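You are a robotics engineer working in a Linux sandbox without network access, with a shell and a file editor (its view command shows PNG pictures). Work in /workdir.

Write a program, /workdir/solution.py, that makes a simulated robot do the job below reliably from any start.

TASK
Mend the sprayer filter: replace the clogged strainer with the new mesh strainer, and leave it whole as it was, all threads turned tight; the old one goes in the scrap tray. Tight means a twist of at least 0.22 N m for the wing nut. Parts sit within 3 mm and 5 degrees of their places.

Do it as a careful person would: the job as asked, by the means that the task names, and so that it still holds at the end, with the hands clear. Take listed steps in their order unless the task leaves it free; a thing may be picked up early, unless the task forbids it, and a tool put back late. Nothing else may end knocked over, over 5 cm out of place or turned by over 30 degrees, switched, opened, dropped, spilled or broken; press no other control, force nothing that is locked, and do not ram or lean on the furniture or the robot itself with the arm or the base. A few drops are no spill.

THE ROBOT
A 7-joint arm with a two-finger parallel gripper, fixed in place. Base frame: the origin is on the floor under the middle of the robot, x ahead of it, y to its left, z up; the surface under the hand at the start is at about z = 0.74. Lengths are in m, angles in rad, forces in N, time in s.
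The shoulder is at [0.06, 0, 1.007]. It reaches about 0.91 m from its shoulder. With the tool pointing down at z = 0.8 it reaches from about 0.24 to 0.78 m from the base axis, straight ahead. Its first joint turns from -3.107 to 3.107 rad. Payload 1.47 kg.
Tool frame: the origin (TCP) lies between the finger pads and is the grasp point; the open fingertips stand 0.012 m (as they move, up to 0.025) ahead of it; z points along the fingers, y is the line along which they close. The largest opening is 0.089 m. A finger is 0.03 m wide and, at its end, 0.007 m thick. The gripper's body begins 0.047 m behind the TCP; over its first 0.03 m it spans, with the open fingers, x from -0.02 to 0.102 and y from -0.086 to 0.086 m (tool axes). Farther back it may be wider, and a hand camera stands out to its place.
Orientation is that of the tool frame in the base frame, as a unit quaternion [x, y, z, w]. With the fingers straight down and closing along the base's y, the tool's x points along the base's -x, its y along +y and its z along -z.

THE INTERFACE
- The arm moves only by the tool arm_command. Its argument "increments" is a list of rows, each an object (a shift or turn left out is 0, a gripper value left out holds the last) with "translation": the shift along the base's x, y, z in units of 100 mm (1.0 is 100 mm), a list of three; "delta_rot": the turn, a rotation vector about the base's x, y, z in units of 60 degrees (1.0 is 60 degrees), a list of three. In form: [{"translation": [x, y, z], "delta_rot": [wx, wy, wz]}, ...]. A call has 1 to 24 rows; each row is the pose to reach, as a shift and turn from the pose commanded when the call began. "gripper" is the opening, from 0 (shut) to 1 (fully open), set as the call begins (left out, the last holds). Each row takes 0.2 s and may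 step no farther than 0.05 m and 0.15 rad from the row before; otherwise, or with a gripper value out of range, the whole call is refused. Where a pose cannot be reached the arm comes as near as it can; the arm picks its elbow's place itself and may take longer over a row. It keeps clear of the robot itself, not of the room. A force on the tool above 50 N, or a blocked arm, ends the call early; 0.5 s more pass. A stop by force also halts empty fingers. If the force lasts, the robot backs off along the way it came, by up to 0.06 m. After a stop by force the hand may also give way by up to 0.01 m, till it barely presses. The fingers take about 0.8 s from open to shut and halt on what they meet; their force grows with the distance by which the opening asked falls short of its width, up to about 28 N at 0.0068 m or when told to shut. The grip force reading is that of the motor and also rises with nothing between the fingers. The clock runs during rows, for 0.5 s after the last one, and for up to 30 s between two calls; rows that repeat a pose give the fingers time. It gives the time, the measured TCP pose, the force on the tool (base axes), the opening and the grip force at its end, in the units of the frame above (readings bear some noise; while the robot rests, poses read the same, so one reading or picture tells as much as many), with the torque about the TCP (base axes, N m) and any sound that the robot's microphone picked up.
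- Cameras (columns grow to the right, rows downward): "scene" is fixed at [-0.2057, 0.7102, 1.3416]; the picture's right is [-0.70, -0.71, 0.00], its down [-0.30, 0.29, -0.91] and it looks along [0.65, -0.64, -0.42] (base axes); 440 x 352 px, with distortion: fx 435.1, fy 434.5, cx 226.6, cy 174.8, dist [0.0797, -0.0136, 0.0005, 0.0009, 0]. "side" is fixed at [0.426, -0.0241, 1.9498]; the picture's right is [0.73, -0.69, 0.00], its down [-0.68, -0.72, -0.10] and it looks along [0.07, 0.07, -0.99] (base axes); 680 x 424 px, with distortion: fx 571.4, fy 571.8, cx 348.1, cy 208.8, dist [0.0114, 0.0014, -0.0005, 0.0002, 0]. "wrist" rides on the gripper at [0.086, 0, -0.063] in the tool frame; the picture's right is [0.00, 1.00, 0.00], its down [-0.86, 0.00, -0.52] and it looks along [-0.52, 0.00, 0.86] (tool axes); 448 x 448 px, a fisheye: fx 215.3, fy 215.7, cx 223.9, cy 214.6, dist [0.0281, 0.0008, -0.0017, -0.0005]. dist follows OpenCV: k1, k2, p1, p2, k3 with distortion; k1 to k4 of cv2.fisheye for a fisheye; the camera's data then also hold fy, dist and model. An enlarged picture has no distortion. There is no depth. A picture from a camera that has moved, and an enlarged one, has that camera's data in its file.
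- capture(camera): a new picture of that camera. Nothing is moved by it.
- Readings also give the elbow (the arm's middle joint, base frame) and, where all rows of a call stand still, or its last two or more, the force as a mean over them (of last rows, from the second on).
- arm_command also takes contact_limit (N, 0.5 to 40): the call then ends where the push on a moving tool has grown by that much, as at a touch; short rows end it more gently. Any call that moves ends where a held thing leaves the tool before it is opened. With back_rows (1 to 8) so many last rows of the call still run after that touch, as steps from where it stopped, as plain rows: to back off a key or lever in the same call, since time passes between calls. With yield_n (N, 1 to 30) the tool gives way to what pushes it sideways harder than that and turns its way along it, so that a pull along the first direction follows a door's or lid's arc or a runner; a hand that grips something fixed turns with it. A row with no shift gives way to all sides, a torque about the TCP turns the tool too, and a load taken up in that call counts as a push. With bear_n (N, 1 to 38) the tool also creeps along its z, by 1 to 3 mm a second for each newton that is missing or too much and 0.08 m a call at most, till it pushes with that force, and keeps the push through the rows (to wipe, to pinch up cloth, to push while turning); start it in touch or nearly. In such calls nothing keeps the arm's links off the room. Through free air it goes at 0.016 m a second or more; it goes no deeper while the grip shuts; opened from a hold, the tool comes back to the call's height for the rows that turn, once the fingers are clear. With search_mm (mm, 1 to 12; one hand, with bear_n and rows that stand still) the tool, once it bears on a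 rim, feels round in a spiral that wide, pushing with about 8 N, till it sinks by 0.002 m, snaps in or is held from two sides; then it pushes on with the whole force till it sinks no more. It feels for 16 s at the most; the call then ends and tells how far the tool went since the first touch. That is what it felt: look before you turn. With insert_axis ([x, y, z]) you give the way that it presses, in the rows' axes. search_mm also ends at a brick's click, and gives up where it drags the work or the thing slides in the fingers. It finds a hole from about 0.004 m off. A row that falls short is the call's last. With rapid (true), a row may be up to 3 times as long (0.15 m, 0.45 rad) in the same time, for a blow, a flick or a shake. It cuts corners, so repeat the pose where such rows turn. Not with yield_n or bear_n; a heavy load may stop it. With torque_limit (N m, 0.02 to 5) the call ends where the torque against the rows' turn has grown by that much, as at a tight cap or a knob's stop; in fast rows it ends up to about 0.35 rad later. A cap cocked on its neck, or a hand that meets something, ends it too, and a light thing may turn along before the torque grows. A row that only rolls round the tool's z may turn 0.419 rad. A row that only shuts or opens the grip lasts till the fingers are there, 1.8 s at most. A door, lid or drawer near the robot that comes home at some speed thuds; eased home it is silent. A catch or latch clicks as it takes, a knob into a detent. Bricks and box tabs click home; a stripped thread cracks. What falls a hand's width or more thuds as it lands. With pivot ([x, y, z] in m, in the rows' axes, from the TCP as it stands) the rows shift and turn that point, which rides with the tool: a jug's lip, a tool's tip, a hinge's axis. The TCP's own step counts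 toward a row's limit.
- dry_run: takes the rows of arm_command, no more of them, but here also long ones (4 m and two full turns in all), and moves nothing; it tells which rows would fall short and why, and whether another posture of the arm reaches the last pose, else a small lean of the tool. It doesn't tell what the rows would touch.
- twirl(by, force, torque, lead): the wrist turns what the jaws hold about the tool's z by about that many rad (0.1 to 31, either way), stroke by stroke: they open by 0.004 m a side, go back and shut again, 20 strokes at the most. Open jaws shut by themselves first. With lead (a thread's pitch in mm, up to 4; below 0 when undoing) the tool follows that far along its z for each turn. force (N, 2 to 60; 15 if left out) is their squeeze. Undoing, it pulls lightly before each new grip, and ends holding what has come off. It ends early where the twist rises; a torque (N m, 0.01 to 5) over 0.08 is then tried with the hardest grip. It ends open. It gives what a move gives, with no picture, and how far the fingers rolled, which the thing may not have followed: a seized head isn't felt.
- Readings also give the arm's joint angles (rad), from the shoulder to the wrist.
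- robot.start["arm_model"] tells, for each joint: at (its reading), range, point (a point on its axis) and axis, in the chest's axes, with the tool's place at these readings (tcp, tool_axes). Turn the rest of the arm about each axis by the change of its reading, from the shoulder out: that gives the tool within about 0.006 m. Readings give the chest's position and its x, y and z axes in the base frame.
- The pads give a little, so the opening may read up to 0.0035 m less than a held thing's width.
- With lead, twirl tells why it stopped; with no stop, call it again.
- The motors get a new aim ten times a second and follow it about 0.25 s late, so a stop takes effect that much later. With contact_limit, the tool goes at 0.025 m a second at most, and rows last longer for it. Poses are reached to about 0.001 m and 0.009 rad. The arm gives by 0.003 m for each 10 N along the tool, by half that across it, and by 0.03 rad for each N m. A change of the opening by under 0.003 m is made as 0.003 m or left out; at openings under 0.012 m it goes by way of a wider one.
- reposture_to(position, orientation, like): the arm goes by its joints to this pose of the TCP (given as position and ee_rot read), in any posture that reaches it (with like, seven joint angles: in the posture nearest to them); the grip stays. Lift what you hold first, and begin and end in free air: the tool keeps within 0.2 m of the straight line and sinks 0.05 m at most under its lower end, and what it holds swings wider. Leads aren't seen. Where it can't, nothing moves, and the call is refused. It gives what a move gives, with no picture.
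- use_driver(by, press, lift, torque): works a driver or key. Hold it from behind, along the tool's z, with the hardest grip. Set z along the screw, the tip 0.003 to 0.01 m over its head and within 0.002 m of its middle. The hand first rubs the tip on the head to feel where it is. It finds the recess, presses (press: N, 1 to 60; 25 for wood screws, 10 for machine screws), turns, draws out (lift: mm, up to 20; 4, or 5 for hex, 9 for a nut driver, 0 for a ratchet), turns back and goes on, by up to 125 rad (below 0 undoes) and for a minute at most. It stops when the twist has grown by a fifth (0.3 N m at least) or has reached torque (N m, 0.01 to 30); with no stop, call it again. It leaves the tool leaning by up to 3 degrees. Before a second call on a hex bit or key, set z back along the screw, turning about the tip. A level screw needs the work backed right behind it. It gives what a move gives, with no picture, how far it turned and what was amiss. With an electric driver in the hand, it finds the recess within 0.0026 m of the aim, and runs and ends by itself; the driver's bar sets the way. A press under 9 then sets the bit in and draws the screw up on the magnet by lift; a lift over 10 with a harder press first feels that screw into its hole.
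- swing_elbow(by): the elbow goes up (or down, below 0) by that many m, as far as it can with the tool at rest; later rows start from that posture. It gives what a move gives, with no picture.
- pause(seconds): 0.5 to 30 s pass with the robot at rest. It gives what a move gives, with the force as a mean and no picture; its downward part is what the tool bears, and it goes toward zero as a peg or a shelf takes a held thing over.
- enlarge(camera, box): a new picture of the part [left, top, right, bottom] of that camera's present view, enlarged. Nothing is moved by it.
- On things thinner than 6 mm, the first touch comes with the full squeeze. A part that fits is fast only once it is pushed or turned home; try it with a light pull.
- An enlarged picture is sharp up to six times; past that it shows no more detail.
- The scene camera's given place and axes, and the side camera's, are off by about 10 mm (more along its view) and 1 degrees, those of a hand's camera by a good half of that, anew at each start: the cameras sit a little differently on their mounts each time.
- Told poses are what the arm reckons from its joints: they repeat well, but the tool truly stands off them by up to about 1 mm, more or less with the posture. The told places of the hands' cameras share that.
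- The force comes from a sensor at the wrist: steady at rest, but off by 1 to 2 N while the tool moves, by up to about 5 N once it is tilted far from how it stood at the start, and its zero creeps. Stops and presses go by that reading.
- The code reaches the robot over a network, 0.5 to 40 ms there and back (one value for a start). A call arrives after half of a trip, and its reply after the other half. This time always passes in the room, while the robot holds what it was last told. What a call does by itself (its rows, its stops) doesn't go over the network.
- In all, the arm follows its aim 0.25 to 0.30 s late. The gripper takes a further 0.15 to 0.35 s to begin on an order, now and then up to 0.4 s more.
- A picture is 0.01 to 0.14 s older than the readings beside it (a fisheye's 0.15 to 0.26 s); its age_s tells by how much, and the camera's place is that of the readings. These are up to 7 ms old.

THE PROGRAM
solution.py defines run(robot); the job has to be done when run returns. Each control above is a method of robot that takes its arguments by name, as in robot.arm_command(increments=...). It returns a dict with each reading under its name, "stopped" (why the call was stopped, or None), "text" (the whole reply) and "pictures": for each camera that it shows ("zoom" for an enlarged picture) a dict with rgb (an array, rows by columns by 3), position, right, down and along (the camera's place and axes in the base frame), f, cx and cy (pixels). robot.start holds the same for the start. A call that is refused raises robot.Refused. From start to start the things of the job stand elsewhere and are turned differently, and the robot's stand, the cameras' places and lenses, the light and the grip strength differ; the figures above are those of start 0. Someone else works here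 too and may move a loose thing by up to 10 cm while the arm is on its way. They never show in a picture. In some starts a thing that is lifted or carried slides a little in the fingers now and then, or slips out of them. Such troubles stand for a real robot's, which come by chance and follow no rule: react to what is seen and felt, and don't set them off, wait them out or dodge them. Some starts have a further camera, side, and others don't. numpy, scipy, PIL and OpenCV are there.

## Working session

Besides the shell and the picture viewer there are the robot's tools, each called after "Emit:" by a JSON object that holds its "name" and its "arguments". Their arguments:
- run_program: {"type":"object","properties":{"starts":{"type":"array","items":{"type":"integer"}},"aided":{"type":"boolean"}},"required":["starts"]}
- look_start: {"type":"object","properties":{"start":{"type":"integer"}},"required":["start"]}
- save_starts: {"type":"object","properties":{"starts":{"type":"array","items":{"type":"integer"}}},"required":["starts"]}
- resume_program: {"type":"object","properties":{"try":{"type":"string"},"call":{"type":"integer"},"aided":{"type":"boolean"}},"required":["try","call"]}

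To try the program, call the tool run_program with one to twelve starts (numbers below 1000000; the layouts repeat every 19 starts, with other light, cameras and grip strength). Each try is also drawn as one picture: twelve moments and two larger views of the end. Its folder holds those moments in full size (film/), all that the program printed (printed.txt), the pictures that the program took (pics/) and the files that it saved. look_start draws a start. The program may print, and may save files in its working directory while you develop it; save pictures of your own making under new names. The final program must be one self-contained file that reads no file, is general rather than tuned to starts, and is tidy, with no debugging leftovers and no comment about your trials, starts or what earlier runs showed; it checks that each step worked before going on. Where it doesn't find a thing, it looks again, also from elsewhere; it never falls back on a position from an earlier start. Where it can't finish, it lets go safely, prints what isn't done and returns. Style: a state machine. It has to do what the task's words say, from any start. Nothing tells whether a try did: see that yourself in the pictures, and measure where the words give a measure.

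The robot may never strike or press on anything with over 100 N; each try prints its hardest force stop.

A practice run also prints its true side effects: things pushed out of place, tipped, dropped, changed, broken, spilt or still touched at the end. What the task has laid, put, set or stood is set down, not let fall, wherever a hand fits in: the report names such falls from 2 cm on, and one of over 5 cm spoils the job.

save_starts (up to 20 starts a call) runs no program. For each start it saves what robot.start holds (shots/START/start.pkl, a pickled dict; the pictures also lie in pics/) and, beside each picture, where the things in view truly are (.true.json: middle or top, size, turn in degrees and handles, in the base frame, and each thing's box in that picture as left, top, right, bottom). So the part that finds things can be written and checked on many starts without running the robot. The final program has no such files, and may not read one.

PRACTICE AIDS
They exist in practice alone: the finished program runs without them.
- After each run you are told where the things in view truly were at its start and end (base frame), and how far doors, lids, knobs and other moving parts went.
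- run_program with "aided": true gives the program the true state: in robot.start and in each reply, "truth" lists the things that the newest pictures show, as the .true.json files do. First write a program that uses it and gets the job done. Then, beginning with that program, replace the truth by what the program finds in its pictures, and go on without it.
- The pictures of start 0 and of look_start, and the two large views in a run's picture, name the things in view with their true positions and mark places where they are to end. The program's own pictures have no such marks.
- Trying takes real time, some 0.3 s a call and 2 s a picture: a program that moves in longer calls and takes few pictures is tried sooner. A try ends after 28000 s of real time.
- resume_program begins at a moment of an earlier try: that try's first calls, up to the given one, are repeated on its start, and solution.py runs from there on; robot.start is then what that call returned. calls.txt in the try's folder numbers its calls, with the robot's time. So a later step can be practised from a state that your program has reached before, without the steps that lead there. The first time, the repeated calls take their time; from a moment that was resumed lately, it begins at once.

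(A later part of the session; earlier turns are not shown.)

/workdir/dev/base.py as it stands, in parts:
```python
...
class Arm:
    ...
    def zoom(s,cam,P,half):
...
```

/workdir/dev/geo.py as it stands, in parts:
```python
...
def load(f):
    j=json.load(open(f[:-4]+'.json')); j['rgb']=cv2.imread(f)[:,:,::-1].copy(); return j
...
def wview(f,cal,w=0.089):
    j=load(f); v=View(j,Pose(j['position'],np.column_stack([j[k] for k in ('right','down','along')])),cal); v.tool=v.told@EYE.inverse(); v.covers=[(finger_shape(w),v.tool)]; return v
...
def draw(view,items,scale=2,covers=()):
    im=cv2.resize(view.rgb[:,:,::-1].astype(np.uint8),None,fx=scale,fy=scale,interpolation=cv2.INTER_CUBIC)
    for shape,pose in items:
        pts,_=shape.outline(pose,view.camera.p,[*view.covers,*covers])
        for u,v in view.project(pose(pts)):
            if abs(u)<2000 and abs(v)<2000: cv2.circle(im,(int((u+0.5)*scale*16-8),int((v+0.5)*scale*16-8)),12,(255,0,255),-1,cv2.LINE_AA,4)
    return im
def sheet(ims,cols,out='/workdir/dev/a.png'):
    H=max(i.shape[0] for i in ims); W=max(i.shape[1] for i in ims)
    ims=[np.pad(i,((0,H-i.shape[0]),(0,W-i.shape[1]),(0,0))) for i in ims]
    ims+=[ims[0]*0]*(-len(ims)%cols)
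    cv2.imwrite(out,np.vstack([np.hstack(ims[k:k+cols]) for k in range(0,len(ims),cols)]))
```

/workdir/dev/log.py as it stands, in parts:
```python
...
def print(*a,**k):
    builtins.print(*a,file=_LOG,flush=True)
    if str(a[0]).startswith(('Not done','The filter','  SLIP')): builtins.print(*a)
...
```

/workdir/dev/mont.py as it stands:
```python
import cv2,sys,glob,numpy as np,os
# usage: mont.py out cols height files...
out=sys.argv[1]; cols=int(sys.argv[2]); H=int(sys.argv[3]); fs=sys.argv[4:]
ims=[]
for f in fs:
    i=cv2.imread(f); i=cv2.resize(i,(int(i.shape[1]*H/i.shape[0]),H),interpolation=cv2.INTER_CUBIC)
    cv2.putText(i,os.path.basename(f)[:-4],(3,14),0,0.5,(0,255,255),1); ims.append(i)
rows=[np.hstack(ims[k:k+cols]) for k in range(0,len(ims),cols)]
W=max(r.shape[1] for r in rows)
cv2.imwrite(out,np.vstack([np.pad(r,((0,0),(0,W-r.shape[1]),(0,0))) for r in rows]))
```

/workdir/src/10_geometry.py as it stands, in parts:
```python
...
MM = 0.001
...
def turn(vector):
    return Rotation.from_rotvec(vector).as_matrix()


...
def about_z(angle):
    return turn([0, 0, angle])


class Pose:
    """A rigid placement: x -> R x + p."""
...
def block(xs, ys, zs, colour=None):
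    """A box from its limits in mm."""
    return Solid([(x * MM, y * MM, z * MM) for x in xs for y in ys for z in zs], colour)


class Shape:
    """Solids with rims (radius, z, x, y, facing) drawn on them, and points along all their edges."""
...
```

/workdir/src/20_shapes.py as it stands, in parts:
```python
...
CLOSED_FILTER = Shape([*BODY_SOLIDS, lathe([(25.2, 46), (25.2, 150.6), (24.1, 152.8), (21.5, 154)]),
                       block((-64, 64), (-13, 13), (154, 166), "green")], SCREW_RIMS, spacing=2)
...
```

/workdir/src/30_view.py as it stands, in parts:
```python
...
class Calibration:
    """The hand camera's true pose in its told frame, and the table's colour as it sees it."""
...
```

View /workdir/dev/a.png

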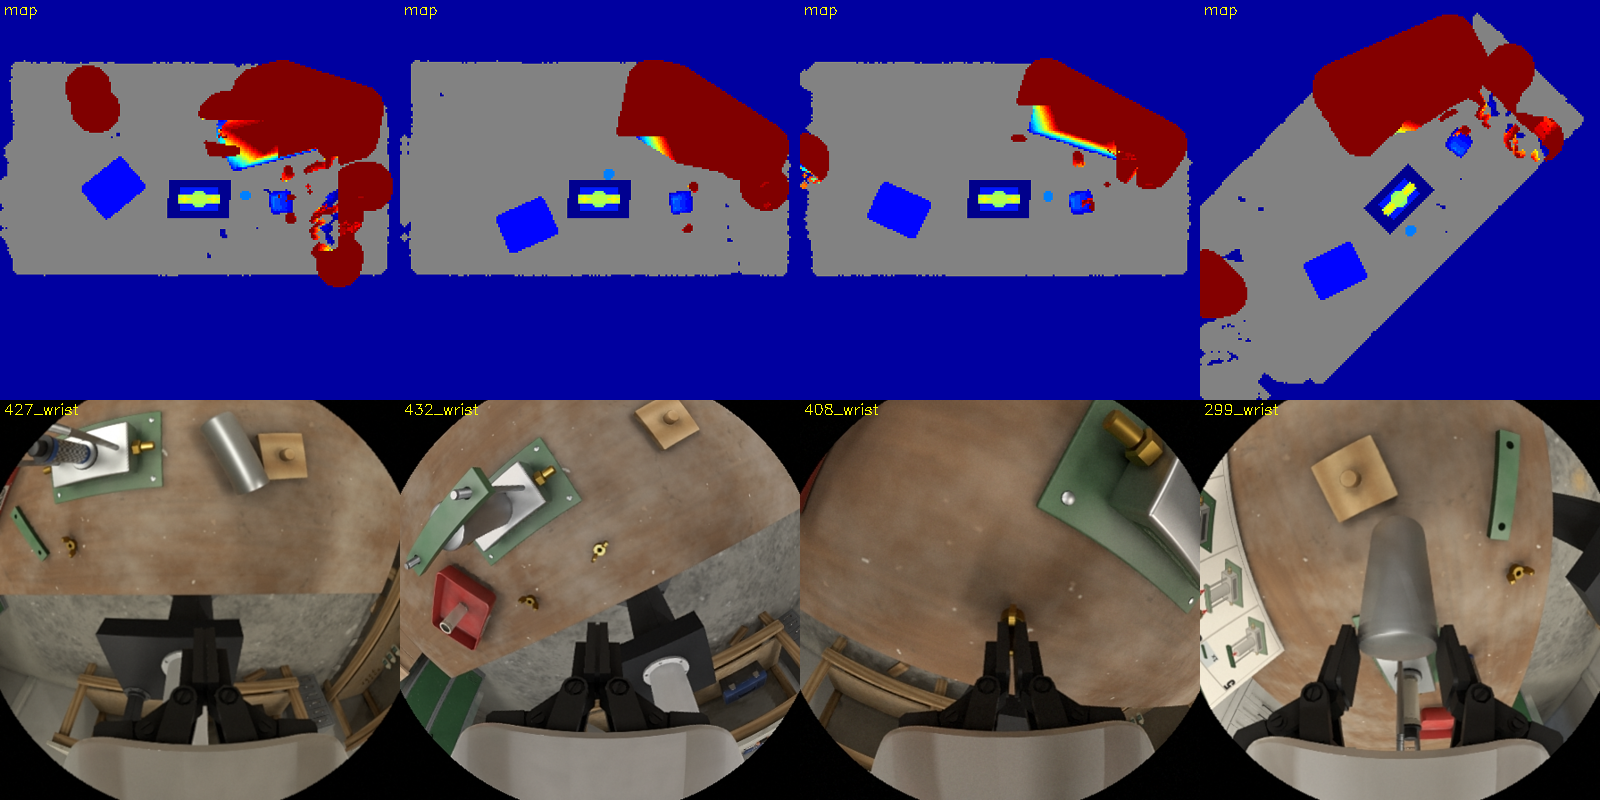

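```bash
cd /workdir && ls runs/023_start6/pics | grep png | tail -18 | tr '\n' ' '; python3 dev/mont.py dev/a.png 5 320 $(ls runs/023_start6/pics/*.png | tail -11 | head -5)  $(ls runs/023_start6/pics/*.png | tail -6 | head -5)
```

```text
136_zoom.png 139_zoom.png 149_zoom.png 159_zoom.png 229_zoom.png 232_zoom.png 240_zoom.png 245_zoom.png 250_zoom.png 259_zoom.png 264_zoom.png 269_zoom.png 274_zoom.png 279_zoom.png 284_zoom.png 290_zoom.png 295_zoom.png 299_wrist.png 
```

View /workdir/dev/a.png

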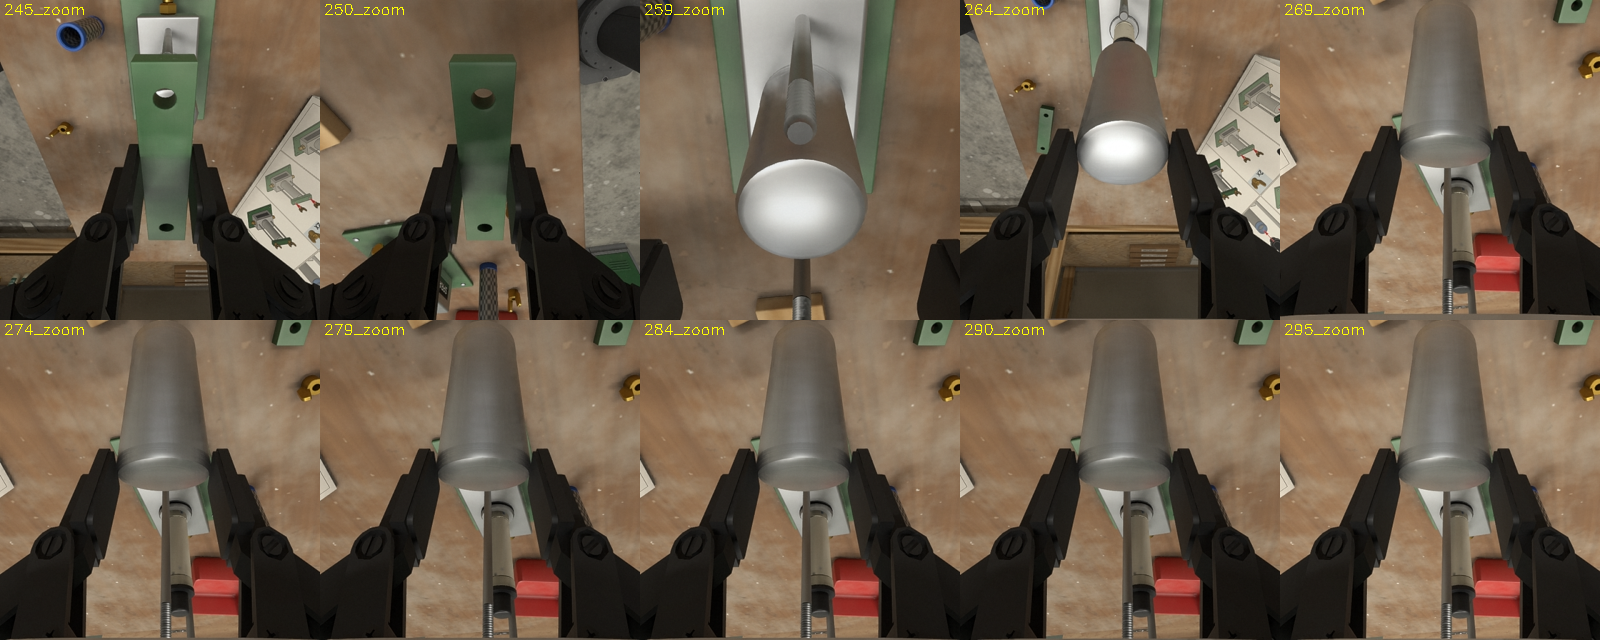

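```bash
cd /workdir && python3 - <<'E'
import re,glob,collections
import numpy as np
D=collections.defaultdict(list)
for f in sorted(glob.glob('runs/02[23]_start*/log.txt')):
    for l in open(f):
        m=re.match(r'  HOLD (.*) d \[(.*)\] rot \[(.*)\] sup (.*)',l)
        if m: D[m[1]].append((f[5:16],np.array(m[2].split()+m[3].split()+[m[4]],float)))
np.set_printoptions(precision=2,suppress=True,linewidth=200)
for k,v in D.items():
    A=np.array([a for _,a in v]); med=np.median(A,0); print(k,len(A),'med',med,'mad',np.median(abs(A-med),0)*1.5)
    for n,a in v:
        if (abs(a-med)[:5]>[1.5,1,1.5,1,2]).any() or a[6]<0.5: print('    ',n,a)
E
grep -h "left the tool" runs/*/log.txt | cut -c1-120; python3 -c "
import pickle;d=pickle.load(open('/workdir/shots/0/start.pkl','rb'));print(d['arm_model']);print([k for k in d])"
```

```text
wing nut 49 med [ 0.95 -0.12 -0.09  0.02  1.7   0.18  0.77] mad [0.67 0.09 1.33 0.2  1.91 0.9  0.05]
     023_start10 [ 0.56 -0.11 -0.09 -0.3  -2.05 -4.91  0.74]
     023_start10 [ 0.77 -0.15  0.1  -0.02 -1.48 -0.44  0.73]
     023_start10 [ 0.37 -0.15  0.48 -0.18 -1.81 -0.61  0.75]
     023_start10 [ 0.31 -0.12 -0.66 -0.24 -1.12  0.26  0.72]
     023_start10 [-0.11 -0.09 -0.2   0.06 -1.99  0.14  0.74]
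     023_start11 [ 0.67 -0.14  1.22 -0.18 -1.09  2.28  0.69]
     023_start11 [ 0.55 -0.03  1.32 -0.22 -1.28 -3.34  0.68]
     023_start11 [ 0.66 -0.11 -0.6  -0.16 -1.03  0.01  0.73]
     023_start11 [ 0.26 -0.07 -0.14 -0.13 -1.14 -0.08  0.71]
     023_start3/ [-0.14 -0.35  1.51  0.06 -0.91 -2.45  0.68]
     023_start3/ [ 0.97 -0.22  0.53  0.2  -1.83 -2.85  0.33]
     023_start5/ [ 0.74 -0.12  1.31  0.02  2.32  4.63  0.45]
     023_start5/ [ 0.76 -0.04 -1.36 -0.43 -0.84  0.11  0.72]
     023_start5/ [ 1.41 -0.08 -1.7  -0.42  2.42 -5.48  0.8 ]
     023_start5/ [ 1.46 -0.04 -1.83 -0.   -0.09 -0.24  0.75]
     023_start5/ [ 1.84 -0.06 -1.95  0.03  2.57  0.15  0.79]
     023_start6/ [ 0.17 -0.1   1.07  0.09 -1.26  1.95  0.71]
     023_start6/ [ 0.7  -0.07  1.42 -0.13  2.69  3.42  0.79]
     023_start6/ [ 0.47 -0.13  1.53  0.24  1.73  3.93  0.76]
     023_start7/ [ 2.47 -0.18  1.01 -0.06  2.97  0.71  0.77]
     023_start7/ [ 0.9  -0.17 -1.31  0.19 -0.83  0.14  0.74]
     023_start7/ [ 0.95 -0.21 -1.51  0.2  -0.75  0.22  0.75]
     023_start7/ [ 0.74 -0.18 -1.36  0.15 -0.87  0.28  0.75]
     023_start8/ [ 1.17  0.1   0.37  0.15 -0.66  3.88  0.73]
     023_start8/ [ 0.92  0.14 -0.76 -0.29 -0.69 -0.12  0.71]
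     023_start9/ [ 1.77 -0.19 -2.14 -0.03 -1.23  0.31  0.73]
clamp bar 28 med [-0.03 -0.11  0.17  0.   -0.59  0.    0.87] mad [0.2  0.05 0.52 0.04 0.14 0.   0.05]
housing 34 med [ 0.74  0.01 -0.45 -0.06  0.69  0.    0.68] mad [0.43 0.27 0.57 0.21 0.49 0.   0.06]
     023_start10 [ 0.87  0.36  1.3  -0.2   2.99  0.    0.74]
     023_start11 [ 1.03 -0.15  1.33  0.18  2.9   0.    0.73]
     023_start3/ [ 1.39 -0.39  0.72  0.2   2.93  0.    0.71]
     023_start6/ [-0.78  0.02  0.85 -0.02  0.37  0.    0.41]
     023_start6/ [22.04 -0.11 -1.24 -0.05 12.5   0.    0.27]
     023_start6/ [21.02 -0.03 -2.82 -0.07 11.06  0.    0.24]
     023_start6/ [22.97 -0.04 -1.2   0.03 13.19  0.    0.3 ]
     023_start6/ [23.7  -0.18 -0.44  0.13 14.22  0.    0.31]
     023_start6/ [21.71 -0.15 -1.71  0.   12.23  0.    0.26]
     023_start6/ [22.12 -0.15 -1.55 -0.01 12.66  0.    0.28]
stopper 28 med [ 0.1  -0.1  -0.27 -0.02 -0.52  0.    0.6 ] mad [0.58 0.19 0.75 0.04 0.61 0.   0.02]
     023_start7/ [ 0.37 -0.19  1.19 -0.01  1.62  0.    0.6 ]
     023_start7/ [ 0.61 -0.2   0.81  0.02  1.63 -0.    0.58]
clogged strainer 14 med [-0.09  0.01 -0.28 -0.14 -0.7   0.    0.76] mad [0.14 0.21 0.27 0.19 0.2  0.   0.05]
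mesh strainer 14 med [-0.24 -0.09 -0.42 -0.09 -0.6   0.    0.82] mad [0.17 0.29 0.32 0.38 0.12 0.   0.02]
   #360 t575 arm_c3 (330.6 246.7 787.6 y24.8 t0.2) F [-0.6 -0.4 -0.9] Tz -0.01 w4.6  stopped in row 3: the held thing le
   #379 t568 arm_c21 (364.9 -36.6 976.5 y-0.2 t0.3) F [ 0.3 -0.1  0.3] Tz -0.02 w28.8  stopped in row 4: the held thing 
   #383 t608 arm_c21 (435.3 -13.3 970.4 y-30.9 t0.2) F [ 0.3 -0.1  0.5] Tz 0.0 w0.0  stopped in row 8: the held thing le
{'at': [1.56224, -0.54524, -0.81542, 1.61111, -0.41015, 1.89717, -2.45463], 'range': [[-3.05433, 3.05433], [-2.02458, 2.05949], [-3.05433, 3.05433], [-0.05236, 3.15905], [-3.05433, 3.05433], [-1.65806, 3.10669], [-3.05433, 3.05433]], 'point': [[0.06, 0.0, 0.0], [0.06, 0.0, 0.0], [0.0587, -0.152, 0.2505], [0.0972, -0.1215, 0.2692], [0.35, 0.0458, 0.4464], [0.35, 0.0458, 0.4464], [0.4088, 0.0939, 0.3494]], 'axis': [[0.0, 0.0, 1.0], [-1.0, 0.0085, 0.0], [-0.0044, -0.5187, 0.855], [-0.6803, 0.6282, 0.3776], [0.7325, 0.6004, 0.3209], [-0.6339, 0.7734, -0.0001], [0.0003, 0.0001, -1.0]], 'slides': [False, False, False, False, False, False, False], 'tcp': [0.4089, 0.094, 0.1996], 'tool_axes': [[-1.0, 0.0004, -0.0003], [0.0004, 1.0, 0.0001], [0.0003, 0.0001, -1.0]]}
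['stopped', 'text', 't', 'position', 'ee_rot', 'force', 'torque', 'grip_width', 'grip_force', 'joint angles', 'elbow', 'chest position', 'chest axes', 'pictures', 'arm_model']
```

```bash
cd /workdir && grep -h "FILTER" runs/023_start5/log.txt | tail -1; cat > dev/t12.py <<'E'
exec(open('/workdir/dev/geo.py').read())
import re
d='/workdir/runs/023_start5/'
l=[x for x in open(d+'log.txt') if 'FILTER' in x][-1]
n=[float(x) for x in re.findall(r'-?\d+\.?\d*',l)]
base=Pose(np.array(n[:3])*MM,about_z(math.radians(n[3]))); cal=Calibration(); cal.mount=Pose(np.array(n[6:9])*MM,turn(np.radians(n[9:12])))
F=Shape([block((s*62.5,s*74),(-10,10),(15,35)) for s in (-1,1)]+[block((s*74,s*98),(-6,6),(19,31)) for s in (-1,1)])
ims=[]
for f in sorted(glob.glob(d+'pics/*zoom.png'))[:4]:
    v=wview(f,cal); v.covers=[]; ims.append(draw(v,[(F,base)],1 if v.size[0]>600 else 1,[(CLOSED_FILTER,base)]))
print(v.size)
ims.append(cv2.resize(cv2.imread('/workdir/shots/4/pics/000_wrist.png'),ims[0].shape[1::-1]))
sheet(ims,3)
E
python3 dev/t12.py; grep -o '{[^{]*mesh strainer[^}]*}' <(tr -d ' \n' < shots/4/pics/000_wrist.true.json | sed 's/meshstrainer/mesh strainer/')
```

```text
  FILTER (519.8 19.6 740.4 y-90.0 t0.0) sup 0.80 mount [ 1.46 -0.19 -7.74] [-0.82  0.08  0.3 ]
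[448 448]
{"name":"mesh strainer","centre":[0.443,-0.03,0.754],"size":[0.028,0.028,0.076],"yaw":2.0,"tilt":90,"foot_top_z":[0.736,0.771],"box":[156,167,187,179]}
```

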